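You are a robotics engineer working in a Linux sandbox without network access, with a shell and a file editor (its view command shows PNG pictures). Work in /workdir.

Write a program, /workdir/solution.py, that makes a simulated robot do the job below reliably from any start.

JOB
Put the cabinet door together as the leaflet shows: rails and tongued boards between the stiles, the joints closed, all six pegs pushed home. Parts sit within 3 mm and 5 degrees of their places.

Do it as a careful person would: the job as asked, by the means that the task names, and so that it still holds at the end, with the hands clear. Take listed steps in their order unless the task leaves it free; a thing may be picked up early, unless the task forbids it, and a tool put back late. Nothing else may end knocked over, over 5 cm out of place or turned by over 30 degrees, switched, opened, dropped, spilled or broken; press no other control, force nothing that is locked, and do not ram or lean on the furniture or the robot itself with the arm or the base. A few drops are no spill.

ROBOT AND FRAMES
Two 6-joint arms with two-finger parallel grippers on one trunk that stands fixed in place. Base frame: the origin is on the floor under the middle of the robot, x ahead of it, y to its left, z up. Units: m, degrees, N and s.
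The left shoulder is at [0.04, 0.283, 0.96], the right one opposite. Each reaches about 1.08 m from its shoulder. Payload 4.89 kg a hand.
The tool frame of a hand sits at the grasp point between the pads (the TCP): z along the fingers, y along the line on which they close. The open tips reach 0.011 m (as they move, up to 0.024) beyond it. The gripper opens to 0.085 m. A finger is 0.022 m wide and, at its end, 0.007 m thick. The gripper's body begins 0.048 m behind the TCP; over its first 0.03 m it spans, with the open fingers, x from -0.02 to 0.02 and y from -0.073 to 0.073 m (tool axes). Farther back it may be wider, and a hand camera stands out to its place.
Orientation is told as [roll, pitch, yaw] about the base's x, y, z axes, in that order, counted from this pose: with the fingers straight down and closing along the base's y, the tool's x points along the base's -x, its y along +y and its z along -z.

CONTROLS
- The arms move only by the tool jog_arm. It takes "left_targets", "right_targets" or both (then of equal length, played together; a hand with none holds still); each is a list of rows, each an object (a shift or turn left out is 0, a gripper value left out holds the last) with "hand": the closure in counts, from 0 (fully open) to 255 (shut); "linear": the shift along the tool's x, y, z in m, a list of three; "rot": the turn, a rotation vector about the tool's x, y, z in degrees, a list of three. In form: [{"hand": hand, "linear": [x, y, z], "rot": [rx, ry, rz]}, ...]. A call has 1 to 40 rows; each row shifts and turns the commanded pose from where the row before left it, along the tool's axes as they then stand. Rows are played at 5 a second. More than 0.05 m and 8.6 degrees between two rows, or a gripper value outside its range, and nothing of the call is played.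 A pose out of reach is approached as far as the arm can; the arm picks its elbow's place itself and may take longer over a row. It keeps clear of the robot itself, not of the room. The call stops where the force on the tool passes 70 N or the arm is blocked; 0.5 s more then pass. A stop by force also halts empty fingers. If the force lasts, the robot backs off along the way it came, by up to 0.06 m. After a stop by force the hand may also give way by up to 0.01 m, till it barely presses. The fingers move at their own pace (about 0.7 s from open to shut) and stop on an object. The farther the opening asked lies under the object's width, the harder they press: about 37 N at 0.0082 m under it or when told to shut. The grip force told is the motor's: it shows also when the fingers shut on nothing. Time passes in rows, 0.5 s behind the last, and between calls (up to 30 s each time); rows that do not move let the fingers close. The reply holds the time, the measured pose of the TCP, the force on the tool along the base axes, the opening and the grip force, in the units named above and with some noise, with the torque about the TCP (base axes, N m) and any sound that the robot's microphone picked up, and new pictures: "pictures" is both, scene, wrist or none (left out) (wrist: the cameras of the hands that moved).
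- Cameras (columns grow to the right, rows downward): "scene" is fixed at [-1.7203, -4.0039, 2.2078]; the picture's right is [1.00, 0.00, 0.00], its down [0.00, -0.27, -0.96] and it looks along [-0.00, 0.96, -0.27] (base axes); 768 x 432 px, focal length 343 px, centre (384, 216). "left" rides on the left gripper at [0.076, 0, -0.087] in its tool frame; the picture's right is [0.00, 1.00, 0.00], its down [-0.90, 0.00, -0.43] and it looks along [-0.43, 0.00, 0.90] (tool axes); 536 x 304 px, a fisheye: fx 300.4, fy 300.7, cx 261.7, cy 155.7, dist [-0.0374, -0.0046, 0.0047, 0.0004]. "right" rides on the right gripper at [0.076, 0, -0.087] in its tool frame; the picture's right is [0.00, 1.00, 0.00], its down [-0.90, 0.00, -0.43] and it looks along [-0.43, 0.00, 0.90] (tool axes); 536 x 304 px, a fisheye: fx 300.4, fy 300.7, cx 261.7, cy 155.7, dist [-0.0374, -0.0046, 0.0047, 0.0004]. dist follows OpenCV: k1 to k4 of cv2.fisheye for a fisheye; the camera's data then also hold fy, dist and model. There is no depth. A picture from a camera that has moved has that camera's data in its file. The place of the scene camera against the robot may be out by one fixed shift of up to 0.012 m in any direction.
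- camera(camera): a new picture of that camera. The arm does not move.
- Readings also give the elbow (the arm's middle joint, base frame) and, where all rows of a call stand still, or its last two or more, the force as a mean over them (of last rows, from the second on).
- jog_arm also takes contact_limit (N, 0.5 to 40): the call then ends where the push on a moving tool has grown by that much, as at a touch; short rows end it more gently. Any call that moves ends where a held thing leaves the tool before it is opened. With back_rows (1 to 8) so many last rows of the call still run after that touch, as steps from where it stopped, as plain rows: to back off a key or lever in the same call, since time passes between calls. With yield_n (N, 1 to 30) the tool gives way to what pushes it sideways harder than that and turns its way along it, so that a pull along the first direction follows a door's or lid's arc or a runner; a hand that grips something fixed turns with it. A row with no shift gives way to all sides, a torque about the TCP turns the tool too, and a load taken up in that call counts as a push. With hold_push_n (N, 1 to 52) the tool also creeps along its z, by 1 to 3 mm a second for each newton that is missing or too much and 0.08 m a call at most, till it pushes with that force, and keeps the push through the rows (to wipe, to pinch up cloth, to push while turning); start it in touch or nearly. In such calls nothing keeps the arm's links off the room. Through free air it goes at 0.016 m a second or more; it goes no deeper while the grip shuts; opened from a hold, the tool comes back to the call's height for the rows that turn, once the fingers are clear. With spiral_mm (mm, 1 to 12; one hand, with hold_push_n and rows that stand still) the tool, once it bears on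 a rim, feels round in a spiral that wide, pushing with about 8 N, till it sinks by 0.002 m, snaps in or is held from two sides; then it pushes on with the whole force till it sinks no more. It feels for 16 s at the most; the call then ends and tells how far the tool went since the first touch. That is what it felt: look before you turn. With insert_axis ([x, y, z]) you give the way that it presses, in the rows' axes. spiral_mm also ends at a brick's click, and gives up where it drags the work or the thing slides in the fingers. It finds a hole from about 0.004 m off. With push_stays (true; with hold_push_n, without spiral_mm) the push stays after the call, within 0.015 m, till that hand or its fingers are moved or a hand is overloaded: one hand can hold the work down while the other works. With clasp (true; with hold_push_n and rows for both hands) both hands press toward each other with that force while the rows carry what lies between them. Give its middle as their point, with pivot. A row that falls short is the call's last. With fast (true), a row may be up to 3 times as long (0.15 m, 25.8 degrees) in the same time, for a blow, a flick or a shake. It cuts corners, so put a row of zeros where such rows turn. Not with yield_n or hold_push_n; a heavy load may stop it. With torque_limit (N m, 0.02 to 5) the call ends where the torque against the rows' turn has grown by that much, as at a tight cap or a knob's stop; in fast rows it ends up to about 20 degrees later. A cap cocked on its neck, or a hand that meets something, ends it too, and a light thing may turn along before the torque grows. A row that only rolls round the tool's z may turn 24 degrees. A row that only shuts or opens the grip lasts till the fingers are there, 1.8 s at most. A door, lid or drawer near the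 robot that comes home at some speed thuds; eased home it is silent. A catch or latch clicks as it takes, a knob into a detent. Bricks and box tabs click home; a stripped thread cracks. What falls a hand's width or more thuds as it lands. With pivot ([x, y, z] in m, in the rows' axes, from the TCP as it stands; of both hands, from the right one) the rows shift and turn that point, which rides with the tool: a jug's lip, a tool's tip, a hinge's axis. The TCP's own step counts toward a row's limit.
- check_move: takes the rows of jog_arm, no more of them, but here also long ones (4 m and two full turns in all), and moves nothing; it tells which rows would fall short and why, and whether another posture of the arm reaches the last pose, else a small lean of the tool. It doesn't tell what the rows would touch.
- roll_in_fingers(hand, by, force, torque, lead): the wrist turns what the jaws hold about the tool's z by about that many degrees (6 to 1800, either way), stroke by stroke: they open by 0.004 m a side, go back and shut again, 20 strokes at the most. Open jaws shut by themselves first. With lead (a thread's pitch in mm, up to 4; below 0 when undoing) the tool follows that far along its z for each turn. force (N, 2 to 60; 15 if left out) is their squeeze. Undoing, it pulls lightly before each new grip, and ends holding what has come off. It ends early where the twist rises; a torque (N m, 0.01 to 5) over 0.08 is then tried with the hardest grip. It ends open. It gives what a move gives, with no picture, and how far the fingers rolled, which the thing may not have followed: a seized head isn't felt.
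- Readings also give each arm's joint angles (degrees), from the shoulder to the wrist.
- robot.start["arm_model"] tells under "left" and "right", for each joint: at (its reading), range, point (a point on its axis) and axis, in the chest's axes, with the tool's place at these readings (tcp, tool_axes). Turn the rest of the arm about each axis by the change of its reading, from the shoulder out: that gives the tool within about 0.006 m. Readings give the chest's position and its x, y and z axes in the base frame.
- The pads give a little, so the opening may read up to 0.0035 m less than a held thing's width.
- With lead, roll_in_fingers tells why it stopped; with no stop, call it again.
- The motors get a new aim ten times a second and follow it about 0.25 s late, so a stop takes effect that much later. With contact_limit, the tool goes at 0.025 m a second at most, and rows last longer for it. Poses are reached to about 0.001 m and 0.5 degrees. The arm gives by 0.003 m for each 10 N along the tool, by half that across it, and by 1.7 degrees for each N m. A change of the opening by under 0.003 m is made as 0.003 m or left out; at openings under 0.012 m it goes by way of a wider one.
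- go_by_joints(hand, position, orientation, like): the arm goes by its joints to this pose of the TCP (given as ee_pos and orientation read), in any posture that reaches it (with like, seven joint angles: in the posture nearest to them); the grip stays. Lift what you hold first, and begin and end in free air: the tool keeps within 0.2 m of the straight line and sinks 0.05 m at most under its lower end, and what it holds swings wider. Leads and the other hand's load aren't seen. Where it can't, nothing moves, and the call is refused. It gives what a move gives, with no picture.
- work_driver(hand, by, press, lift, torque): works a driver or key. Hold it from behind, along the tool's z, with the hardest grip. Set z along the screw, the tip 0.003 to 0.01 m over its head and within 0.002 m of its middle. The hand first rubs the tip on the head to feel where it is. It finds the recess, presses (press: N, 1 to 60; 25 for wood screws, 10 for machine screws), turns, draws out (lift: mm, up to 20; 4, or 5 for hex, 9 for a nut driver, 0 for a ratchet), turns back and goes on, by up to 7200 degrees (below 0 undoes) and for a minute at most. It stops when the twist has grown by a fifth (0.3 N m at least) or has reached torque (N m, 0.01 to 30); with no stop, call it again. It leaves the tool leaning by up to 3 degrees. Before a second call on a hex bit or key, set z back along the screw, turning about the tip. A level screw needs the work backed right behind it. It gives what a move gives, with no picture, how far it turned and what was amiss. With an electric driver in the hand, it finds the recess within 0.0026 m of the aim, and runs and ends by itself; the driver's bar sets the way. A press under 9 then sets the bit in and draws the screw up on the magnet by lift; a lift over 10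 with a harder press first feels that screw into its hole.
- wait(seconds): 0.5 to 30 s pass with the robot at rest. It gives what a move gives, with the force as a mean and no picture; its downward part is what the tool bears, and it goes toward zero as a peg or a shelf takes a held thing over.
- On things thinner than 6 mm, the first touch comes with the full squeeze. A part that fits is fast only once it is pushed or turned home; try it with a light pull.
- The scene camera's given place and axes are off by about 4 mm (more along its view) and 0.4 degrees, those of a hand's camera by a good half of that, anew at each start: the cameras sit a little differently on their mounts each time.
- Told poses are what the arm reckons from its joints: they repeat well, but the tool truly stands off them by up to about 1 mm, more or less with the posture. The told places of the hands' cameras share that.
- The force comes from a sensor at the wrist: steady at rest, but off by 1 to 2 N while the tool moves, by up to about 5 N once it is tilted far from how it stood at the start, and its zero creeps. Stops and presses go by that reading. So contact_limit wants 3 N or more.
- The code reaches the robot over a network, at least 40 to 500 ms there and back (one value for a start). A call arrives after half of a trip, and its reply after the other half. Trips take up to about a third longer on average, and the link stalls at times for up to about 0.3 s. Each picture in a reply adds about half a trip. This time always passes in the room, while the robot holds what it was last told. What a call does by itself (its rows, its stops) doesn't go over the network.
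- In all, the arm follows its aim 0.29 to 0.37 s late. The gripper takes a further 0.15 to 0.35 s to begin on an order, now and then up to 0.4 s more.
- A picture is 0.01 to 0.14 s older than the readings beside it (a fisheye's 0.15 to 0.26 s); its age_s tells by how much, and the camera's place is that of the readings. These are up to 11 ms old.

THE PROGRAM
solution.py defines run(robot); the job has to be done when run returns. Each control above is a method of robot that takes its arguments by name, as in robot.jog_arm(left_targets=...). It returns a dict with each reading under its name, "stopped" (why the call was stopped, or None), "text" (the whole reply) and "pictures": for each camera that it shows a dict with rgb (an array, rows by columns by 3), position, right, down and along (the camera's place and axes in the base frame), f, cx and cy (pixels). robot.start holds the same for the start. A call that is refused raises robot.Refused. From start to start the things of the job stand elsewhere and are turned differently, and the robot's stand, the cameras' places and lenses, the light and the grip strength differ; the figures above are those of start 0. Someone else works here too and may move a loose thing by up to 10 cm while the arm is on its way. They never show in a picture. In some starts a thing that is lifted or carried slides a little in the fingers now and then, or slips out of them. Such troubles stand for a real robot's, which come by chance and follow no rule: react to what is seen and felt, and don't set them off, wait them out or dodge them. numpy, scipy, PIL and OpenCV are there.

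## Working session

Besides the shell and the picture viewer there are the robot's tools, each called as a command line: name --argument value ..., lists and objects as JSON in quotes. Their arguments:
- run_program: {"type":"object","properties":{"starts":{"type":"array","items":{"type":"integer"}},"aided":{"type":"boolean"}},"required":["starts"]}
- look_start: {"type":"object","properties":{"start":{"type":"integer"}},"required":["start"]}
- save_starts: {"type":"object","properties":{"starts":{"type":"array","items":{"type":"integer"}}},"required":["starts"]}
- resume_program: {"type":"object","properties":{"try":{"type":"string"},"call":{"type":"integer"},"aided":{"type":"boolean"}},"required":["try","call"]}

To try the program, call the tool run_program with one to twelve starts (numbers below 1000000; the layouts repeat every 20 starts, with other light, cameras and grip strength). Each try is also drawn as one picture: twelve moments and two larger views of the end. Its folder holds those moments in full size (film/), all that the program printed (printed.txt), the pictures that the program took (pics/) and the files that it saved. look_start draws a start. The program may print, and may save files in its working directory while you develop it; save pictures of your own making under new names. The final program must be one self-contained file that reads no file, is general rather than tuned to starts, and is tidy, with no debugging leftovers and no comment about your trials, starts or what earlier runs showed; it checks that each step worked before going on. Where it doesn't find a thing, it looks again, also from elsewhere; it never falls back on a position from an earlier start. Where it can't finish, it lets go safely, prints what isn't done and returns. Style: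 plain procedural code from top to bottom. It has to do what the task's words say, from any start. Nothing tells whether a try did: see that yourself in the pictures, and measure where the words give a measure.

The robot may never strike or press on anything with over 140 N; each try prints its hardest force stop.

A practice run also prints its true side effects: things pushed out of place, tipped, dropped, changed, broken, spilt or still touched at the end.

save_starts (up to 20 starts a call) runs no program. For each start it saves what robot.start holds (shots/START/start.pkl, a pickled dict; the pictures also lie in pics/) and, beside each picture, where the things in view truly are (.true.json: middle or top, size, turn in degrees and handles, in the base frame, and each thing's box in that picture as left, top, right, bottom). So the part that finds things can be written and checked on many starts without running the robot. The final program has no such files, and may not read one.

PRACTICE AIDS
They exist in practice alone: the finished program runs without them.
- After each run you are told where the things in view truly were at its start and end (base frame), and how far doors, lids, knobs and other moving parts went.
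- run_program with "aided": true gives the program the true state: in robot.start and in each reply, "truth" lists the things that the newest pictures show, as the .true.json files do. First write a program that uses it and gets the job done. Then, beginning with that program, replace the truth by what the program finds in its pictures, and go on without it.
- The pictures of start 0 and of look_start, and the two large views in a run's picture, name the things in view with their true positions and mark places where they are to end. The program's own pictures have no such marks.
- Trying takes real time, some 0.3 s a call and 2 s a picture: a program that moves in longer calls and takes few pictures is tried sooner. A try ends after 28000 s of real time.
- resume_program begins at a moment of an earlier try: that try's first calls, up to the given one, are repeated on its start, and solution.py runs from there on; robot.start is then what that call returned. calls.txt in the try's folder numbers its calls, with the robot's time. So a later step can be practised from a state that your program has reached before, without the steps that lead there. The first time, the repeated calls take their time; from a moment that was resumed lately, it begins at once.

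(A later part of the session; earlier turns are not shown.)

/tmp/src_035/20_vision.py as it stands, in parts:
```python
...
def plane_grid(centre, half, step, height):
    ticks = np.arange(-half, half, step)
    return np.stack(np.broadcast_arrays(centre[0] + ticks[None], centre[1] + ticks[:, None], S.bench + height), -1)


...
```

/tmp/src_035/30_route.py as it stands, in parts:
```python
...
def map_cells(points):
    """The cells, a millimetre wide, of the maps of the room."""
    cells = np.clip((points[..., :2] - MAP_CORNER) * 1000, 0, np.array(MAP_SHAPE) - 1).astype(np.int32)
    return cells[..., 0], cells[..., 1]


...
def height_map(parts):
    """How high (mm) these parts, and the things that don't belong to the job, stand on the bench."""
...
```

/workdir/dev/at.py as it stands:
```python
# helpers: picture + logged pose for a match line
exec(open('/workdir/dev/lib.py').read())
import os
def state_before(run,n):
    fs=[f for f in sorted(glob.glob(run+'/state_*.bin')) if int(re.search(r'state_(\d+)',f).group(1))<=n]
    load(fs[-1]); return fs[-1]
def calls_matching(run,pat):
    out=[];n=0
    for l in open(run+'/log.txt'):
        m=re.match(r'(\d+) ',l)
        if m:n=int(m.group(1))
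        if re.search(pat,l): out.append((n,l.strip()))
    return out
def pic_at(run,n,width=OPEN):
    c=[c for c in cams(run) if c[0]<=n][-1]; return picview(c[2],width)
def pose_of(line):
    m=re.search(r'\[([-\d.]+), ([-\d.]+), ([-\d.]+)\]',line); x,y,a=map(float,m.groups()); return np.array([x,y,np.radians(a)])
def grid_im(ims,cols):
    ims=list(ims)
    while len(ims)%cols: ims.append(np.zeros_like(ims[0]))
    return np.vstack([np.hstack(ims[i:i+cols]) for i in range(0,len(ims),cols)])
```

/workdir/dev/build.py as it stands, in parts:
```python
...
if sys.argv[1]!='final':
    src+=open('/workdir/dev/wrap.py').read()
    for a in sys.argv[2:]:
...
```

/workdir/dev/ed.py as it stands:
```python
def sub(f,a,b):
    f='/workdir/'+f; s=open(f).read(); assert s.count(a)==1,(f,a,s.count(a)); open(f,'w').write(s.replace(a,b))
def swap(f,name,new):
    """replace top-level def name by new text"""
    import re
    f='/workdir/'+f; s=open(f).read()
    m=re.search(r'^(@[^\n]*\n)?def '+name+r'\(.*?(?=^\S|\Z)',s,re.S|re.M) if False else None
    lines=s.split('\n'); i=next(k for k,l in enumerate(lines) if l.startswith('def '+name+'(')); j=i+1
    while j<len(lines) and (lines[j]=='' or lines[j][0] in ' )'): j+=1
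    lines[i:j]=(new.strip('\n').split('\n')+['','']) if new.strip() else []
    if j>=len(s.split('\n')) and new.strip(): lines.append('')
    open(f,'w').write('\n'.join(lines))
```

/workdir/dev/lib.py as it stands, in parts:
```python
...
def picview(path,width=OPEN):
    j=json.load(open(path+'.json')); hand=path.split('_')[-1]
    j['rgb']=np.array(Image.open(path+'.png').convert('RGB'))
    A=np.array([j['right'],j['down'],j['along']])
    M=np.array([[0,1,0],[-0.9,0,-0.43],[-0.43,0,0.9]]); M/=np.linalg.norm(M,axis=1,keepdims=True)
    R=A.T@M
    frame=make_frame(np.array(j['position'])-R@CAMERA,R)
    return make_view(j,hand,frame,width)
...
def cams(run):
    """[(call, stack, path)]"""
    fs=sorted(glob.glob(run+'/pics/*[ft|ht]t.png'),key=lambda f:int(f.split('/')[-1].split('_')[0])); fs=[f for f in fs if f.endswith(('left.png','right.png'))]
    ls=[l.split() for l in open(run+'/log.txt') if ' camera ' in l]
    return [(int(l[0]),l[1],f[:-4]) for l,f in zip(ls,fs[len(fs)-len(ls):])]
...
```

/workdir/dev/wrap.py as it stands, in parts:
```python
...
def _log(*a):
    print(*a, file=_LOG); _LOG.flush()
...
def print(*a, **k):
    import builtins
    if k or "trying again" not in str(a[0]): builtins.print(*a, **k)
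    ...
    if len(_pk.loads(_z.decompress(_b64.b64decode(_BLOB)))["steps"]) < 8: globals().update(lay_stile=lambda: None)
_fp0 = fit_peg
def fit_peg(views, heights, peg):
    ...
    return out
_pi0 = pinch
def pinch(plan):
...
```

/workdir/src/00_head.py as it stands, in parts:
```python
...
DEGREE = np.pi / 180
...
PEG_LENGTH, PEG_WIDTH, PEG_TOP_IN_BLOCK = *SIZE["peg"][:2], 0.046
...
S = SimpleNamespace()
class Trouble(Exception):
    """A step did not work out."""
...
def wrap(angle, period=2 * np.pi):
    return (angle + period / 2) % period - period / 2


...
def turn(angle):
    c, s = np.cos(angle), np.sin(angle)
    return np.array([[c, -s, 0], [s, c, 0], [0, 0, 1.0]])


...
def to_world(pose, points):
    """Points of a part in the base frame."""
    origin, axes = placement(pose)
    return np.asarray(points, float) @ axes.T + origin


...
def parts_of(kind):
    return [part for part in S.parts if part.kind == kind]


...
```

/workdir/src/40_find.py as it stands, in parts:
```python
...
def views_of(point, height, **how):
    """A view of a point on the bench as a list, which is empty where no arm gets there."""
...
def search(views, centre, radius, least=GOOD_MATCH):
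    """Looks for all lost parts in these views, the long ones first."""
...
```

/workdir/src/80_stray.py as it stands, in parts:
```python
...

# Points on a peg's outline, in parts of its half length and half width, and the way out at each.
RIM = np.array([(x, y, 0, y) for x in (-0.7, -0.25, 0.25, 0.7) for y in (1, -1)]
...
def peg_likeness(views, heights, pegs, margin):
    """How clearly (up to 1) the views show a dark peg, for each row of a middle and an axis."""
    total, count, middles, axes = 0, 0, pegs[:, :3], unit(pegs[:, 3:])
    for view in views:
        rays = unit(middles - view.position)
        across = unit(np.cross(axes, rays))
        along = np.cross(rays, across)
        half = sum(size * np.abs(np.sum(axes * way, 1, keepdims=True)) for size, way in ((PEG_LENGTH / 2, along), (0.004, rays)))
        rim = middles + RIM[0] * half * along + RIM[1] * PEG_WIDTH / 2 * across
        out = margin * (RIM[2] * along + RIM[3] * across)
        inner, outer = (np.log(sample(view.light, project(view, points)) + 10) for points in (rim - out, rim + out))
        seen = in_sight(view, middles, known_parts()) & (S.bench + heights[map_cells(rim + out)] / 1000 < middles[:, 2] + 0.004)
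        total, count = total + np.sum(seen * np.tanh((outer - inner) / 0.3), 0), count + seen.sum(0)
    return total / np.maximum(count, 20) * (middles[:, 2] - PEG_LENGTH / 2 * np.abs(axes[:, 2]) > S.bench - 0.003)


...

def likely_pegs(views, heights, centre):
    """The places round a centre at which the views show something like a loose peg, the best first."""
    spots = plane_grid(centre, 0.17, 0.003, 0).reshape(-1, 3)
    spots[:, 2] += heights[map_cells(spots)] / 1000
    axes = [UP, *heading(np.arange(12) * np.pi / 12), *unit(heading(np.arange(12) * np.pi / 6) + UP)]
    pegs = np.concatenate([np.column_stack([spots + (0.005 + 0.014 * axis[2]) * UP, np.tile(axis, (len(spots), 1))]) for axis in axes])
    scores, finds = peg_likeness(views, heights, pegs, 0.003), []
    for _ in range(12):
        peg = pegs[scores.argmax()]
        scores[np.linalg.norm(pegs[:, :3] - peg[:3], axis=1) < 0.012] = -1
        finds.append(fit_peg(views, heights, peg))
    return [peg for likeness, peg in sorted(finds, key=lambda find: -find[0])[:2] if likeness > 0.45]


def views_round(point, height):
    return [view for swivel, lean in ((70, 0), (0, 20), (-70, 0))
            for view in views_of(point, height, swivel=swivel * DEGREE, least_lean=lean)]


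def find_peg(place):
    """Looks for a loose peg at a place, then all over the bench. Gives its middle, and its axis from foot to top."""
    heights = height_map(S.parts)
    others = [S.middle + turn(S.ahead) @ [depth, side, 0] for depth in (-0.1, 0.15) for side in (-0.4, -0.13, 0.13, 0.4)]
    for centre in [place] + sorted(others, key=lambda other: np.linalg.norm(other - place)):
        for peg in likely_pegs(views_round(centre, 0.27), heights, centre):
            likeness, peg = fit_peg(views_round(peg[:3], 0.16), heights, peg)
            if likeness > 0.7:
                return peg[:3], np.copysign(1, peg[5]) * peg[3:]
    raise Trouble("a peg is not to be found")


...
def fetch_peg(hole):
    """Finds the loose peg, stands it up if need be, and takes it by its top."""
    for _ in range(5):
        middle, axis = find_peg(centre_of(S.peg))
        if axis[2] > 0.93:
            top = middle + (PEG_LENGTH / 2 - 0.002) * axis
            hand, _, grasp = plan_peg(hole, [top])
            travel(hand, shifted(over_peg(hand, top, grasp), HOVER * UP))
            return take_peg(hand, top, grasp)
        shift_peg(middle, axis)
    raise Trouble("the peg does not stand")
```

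View /tmp/a.png

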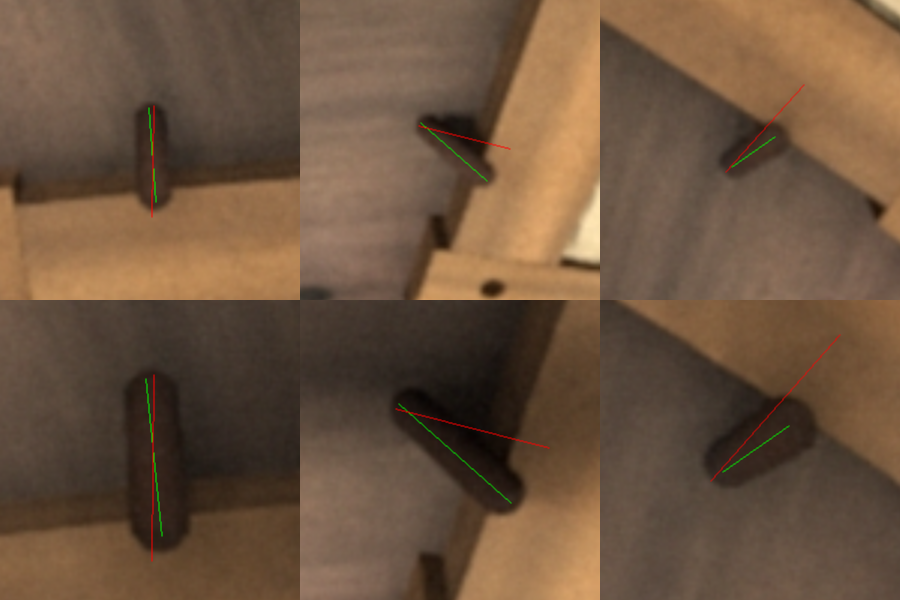

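```bash
cd /workdir && cat > /tmp/p9.py <<'E'
exec(open('/workdir/dev/ed.py').read())
f='src/80_stray.py'
sub(f,'''    return total / np.maximum(count, 20) * (middles[:, 2] - PEG_LENGTH / 2 * np.abs(axes[:, 2]) > S.bench - 0.003)''',
'''    ends = middles + np.array([-0.014, 0.014])[:, None, None] * axes
    possible = (np.abs(axes[:, 2]) > UPRIGHT) | (ends[..., 2] > S.bench + heights[map_cells(ends)] / 1000).all(0)
    return possible * total / np.maximum(count, 20)''')
sub(f,'''# Points on a peg's''','''UPRIGHT = np.cos(21 * DEGREE)
# Points on a peg's''')
sub(f,'if axis[2] > 0.93:','if axis[2] > UPRIGHT:')
sub(f,'''def likely_pegs(views, heights, centre):
    """The places round a centre at which the views show something like a loose peg, the best first."""
    spots = plane_grid(centre, 0.17, 0.003, 0).reshape(-1, 3)
''','''def likely_pegs(centre, radius, height):
    """Looks at a place from three sides. Gives what is most like a loose peg there, with its likeness, the best first."""
    views = [view for swivel, lean in ((70, 0), (0, 20), (-70, 0))
             for view in views_of(centre, height, swivel=swivel * DEGREE, least_lean=lean)]
    heights, spots = height_map(S.parts), plane_grid(centre, radius, 0.003, 0).reshape(-1, 3)
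''')
sub(f,'''    return [peg for likeness, peg in sorted(finds, key=lambda find: -find[0])[:2] if likeness > 0.45]''','''    return sorted(finds, key=lambda find: -find[0])''')
swap(f,'views_round','')
swap(f,'find_peg','''def find_peg(place):
    """Looks for a loose peg at a place, then all over the bench. Gives its middle, and its axis from foot to top."""
    others = [S.middle + turn(S.ahead) @ [depth, side, 0] for depth in (-0.1, 0.15) for side in (-0.4, -0.13, 0.13, 0.4)]
    for centre in [place] + sorted(others, key=lambda other: np.linalg.norm(other - place)):
        for likeness, peg in likely_pegs(centre, 0.17, 0.27)[:2]:
            if likeness > 0.5:
                likeness, peg = likely_pegs(peg[:3], 0.02, 0.16)[0]
            if likeness > 0.7:
                return peg[:3], np.copysign(1, peg[5]) * peg[3:]
    raise Trouble("a peg is not to be found")''')
sub(f,'''    total, count, middles, axes = 0, 0, pegs''','''    total, count, middles, axes = 0, 0, pegs''')
s=open('/workdir/dev/wrap.py').read()
a=s.index('_fp0 = fit_peg'); b=s.index('_pi0 = pinch')
s=s[:a]+'''_lp0 = likely_pegs
def likely_pegs(centre, radius, height):
    o = _lp0(centre, radius, height); out = o[0]
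    _log("     PEG", radius, "%.2f" % out[0], out[1].round(3), [(t["centre"], t["tilt"]) for t in _TRUTH if t["name"] == "door peg" and np.linalg.norm(out[1][:3] - t["centre"]) < 0.02], "next %.2f" % max([l for l, p in o if np.linalg.norm((p - out[1])[:3]) > 0.03] + [0]))
    return o
'''+s[b:]
open('/workdir/dev/wrap.py','w').write(s)
E
python3 /tmp/p9.py; cat > /tmp/a.py <<'E'
exec(open('/workdir/dev/at.py').read())
for run in ('runs/038_start1','runs/040_start128'):
  last=None
  for n,l in calls_matching(run,r'PEG \d'):
    T=np.array(eval(re.search(r'\[\((\[.*?\])',l)[1]))
    if last is not None and np.allclose(T,last): continue
    last=T; f=state_before(run,n); 
    if '040' in run and int(re.search(r'state_(\d+)',f)[1])>n-3: pass
    vs=[picview(c[2]) for c in cams(run) if c[0]<=n][-6:]; it=iter(vs); views_of=lambda *a,**k:[next(it)]
    b=parts_of('peg block')[0]; b.boxes=[x for x in b.boxes if np.linalg.norm((to_world(b.pose,np.mean(x,0))-T)[:2])>0.01]
    o=likely_pegs(T+[0.03,0.03,0],0.17,0); o2=likely_pegs(o[0][1][:3],0.02,0)
    print(run[5:8],n,T,['%.2f'%x[0] for x in o[:3]],((o[0][1][:3]-T)*1000).round(),'| %.2f'%o2[0][0],((o2[0][1][:3]-T)*1000).round(1),o2[0][1][3:].round(2))
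E
sed -i 's/^def state_before(run,n):/def state_before(run,n):\n    if not [f for f in glob.glob(run+"\/state_*.bin") if int(re.search(r"state_(\\d+)",f).group(1))<=n]: return load(glob.glob({"038":"runs\/027_start1\/state_0533*","040":"runs\/035_start128\/state_0545*"}[run[5:8]])[0]) or "state_0"/' dev/at.py; python3 /tmp/a.py
```

```text
038 556 [0.691 0.244 0.768] ['0.87', '0.62', '0.61'] [2. 0. 3.] | 0.93 [1.  0.4 2. ] [-0.05  0.01  1.  ]
038 604 [0.694 0.285 0.765] ['0.98', '0.96', '0.63'] [ 1. -0. -1.] | 0.99 [ 0.6 -0.1 -0.9] [ 0.15  0.99 -0.06]
038 627 [ 0.702 -0.313  0.758] ['0.97', '0.63', '0.54'] [-0. -0.  1.] | 0.98 [-0.1  0.   2. ] [-0.02 -0.01  1.  ]
038 677 [0.669 0.048 0.78 ] ['1.00', '0.69', '0.65'] [0. 1. 1.] | 1.00 [0.6 0.6 1.1] [-0.01 -0.    1.  ]
038 724 [0.784 0.196 0.745] ['0.77', '0.56', '0.55'] [ 1. -0. -1.] | 0.84 [ 0.4 -0.2 -1.4] [-0.46  0.89 -0.04]
038 748 [ 0.752 -0.315  0.758] ['0.96', '0.64', '0.61'] [0. 0. 1.] | 0.98 [0.2 0.2 1.9] [-0.01 -0.    1.  ]
038 797 [0.795 0.055 0.763] ['0.83', '0.76', '0.75'] [ 1. -0. -1.] | 0.91 [ 1.4  0.1 -3.5] [0.07 1.   0.01]
038 820 [ 0.75  -0.314  0.745] ['0.93', '0.64', '0.62'] [ 1.  0. -1.] | 0.96 [ 0.4  0.5 -0.5] [ 0.02  1.   -0.06]
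038 842 [ 0.751 -0.314  0.758] ['0.95', '0.62', '0.57'] [0. 0. 1.] | 0.98 [0.1 0.2 2.4] [-0.01 -0.01  1.  ]
038 894 [ 0.801 -0.181  0.775] ['0.97', '0.61', '0.57'] [0. 1. 1.] | 0.99 [0.3 0.7 1.9] [-0.08  0.19  0.98]
040 569 [0.89  0.257 0.745] ['0.84', '0.67', '0.66'] [-0. -0. -0.] | 0.86 [-0.2 -0.  -0.4] [ 0.21  0.98 -0.02]
040 604 [ 0.75  -0.313  0.758] ['0.91', '0.55', '0.53'] [-0. -0. -0.] | 0.95 [0.  0.  1.1] [-0.01  0.    1.  ]
040 652 [0.889 0.257 0.745] ['0.92', '0.92', '0.75'] [-0. -0. -0.] | 0.95 [-0.  -0.4 -0.3] [ 0.19  0.98 -0.02]
040 674 [0.716 0.328 0.745] ['0.91', '0.61', '0.60'] [ 0. -0. -1.] | 0.92 [-0.2 -0.3 -1.3] [-0.23  0.97 -0.07]
040 740 [0.891 0.262 0.745] ['0.91', '0.67', '0.66'] [-1. -1. -1.] | 0.95 [-1.2 -0.3 -0.1] [-0.01  1.   -0.05]
040 764 [ 0.75  -0.312  0.758] ['0.95', '0.57', '0.56'] [ 0. -0.  0.] | 0.98 [0.2 0.1 1.4] [-0.01  0.    1.  ]
040 817 [0.891 0.258 0.745] ['0.86', '0.71', '0.69'] [-0. -0. -1.] | 0.89 [-0.4 -0.2 -0.4] [ 0.24  0.97 -0.02]
040 840 [ 0.763 -0.196  0.757] ['0.66', '0.61', '0.60'] [-2.  5. -4.] | 0.84 [ 0.6  2.7 -0. ] [0.18 0.59 0.78]
```

```bash
cd /workdir && wc -l src/*.py && ls dev && ls runs | tail -12 && cat dev/build.py && cat dev/e6.py
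```

```text
  240 src/00_head.py
  232 src/10_arm.py
  214 src/20_vision.py
  102 src/30_route.py
  197 src/40_find.py
  254 src/50_handle.py
  348 src/60_fit.py
  155 src/70_pegs.py
  106 src/80_stray.py
   96 src/90_run.py
 1944 total
at.py
base0.py
build.py
cam0.py
door.py
e1.py
e2.py
e3.py
e4.py
e5.py
e6.py
e_meet.py
e_survey.py
ed.py
ev.py
kin.py
l.sh
lg.py
lib.py
m.png
m2.png
mont.py
mosaic0.py
pg.sh
plan_test.py
scenes0.png
scenes1.png
sm.sh
survey.py
t1.py
wrap.py
035_start114
035_start117
035_start121
035_start123
035_start125
035_start126
035_start128
036_start128
037_start1
038_start1
039_start128
040_start128
import sys,glob,base64,re
# build.py final | dev [experiment.py] [state.bin]
src=''.join(open(f).read() for f in sorted(glob.glob('/workdir/src/*.py')))
if sys.argv[1]!='final':
    src+=open('/workdir/dev/wrap.py').read()
    for a in sys.argv[2:]:
        if a.endswith('.py'): src+='\n'+open(a).read()
        else: src+=f"\n_BLOB={base64.b64encode(open(a,'rb').read())!r}\n_AT={int(re.search(r'state_([0-9]+)',a).group(1))}\n"
compile(src,'solution.py','exec')
open('/workdir/solution.py','w').write(src)
print(len(src.splitlines()),'lines')
def _main(robot):
    begin(robot); block = parts_of("peg block")[0]
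    places = [lambda: (compose(S.door.pose, (0.176, 0.08, np.pi / 2)), 0.0), lambda: (compose(block.pose, (0.03, 0.030, 0)), 0.0),
              lambda: (compose(S.door.pose, (0.183, 0.1, 0)), 0.022), lambda: (compose(S.door.pose, (0.0275, 0.08, np.pi / 2)), 0.018),
              lambda: (compose(S.door.pose, (0.0, 0.1915, 0)), 0.0), lambda: (compose(S.door.pose, (-0.12, 0.09, 0.4)), 0.022)]
    for place in places:
        hole = S.holes[0]
        draw_peg(hole); hand = max(HANDS, key=holds); spot = free_spot(hand)
        target = over_peg(hand, spot + 0.04 * UP, S.held[hand].grasp)
        travel(hand, shifted(target, 0.02 * UP)); lean = target.copy(); lean[:3, :3] = lean[:3, :3] @ Rotation.from_rotvec([0.45, 0, 0]).as_matrix()
        go(hand, lean); S.peg.pose = np.array([*spot[:2], 0]); let_go(hand, 0.03)
        middle, axis = find_peg(spot)
        pose, lift = place(); start = [*middle[:2], bearing(axis) + np.pi / 2, 0, 0, 0]
        S.peg = new_part("crosswise peg", start)
        goals = [(*pose[:2], pose[2] + s * np.pi / 2, lift + 0.002, 0, 0) for s in (1, -1)]
        plan = best_grasp(S.peg, start, goals, height_map(S.parts), offsets=(0, 0.008, -0.008))
        if plan:
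            _pi0(plan); h = plan.hand; t = part_frame(plan.goal) @ S.held[h].grasp
            travel(h, shifted(t, 0.025 * UP)); go(h, t, 0.004, contact_limit=5); S.peg.pose = pose; let_go(h, 0.045)
        _log("DROP placed", pose, bool(plan))
        attempt(set_peg, hole); S.holes.pop(0)
    for h in HANDS: park(h)
```

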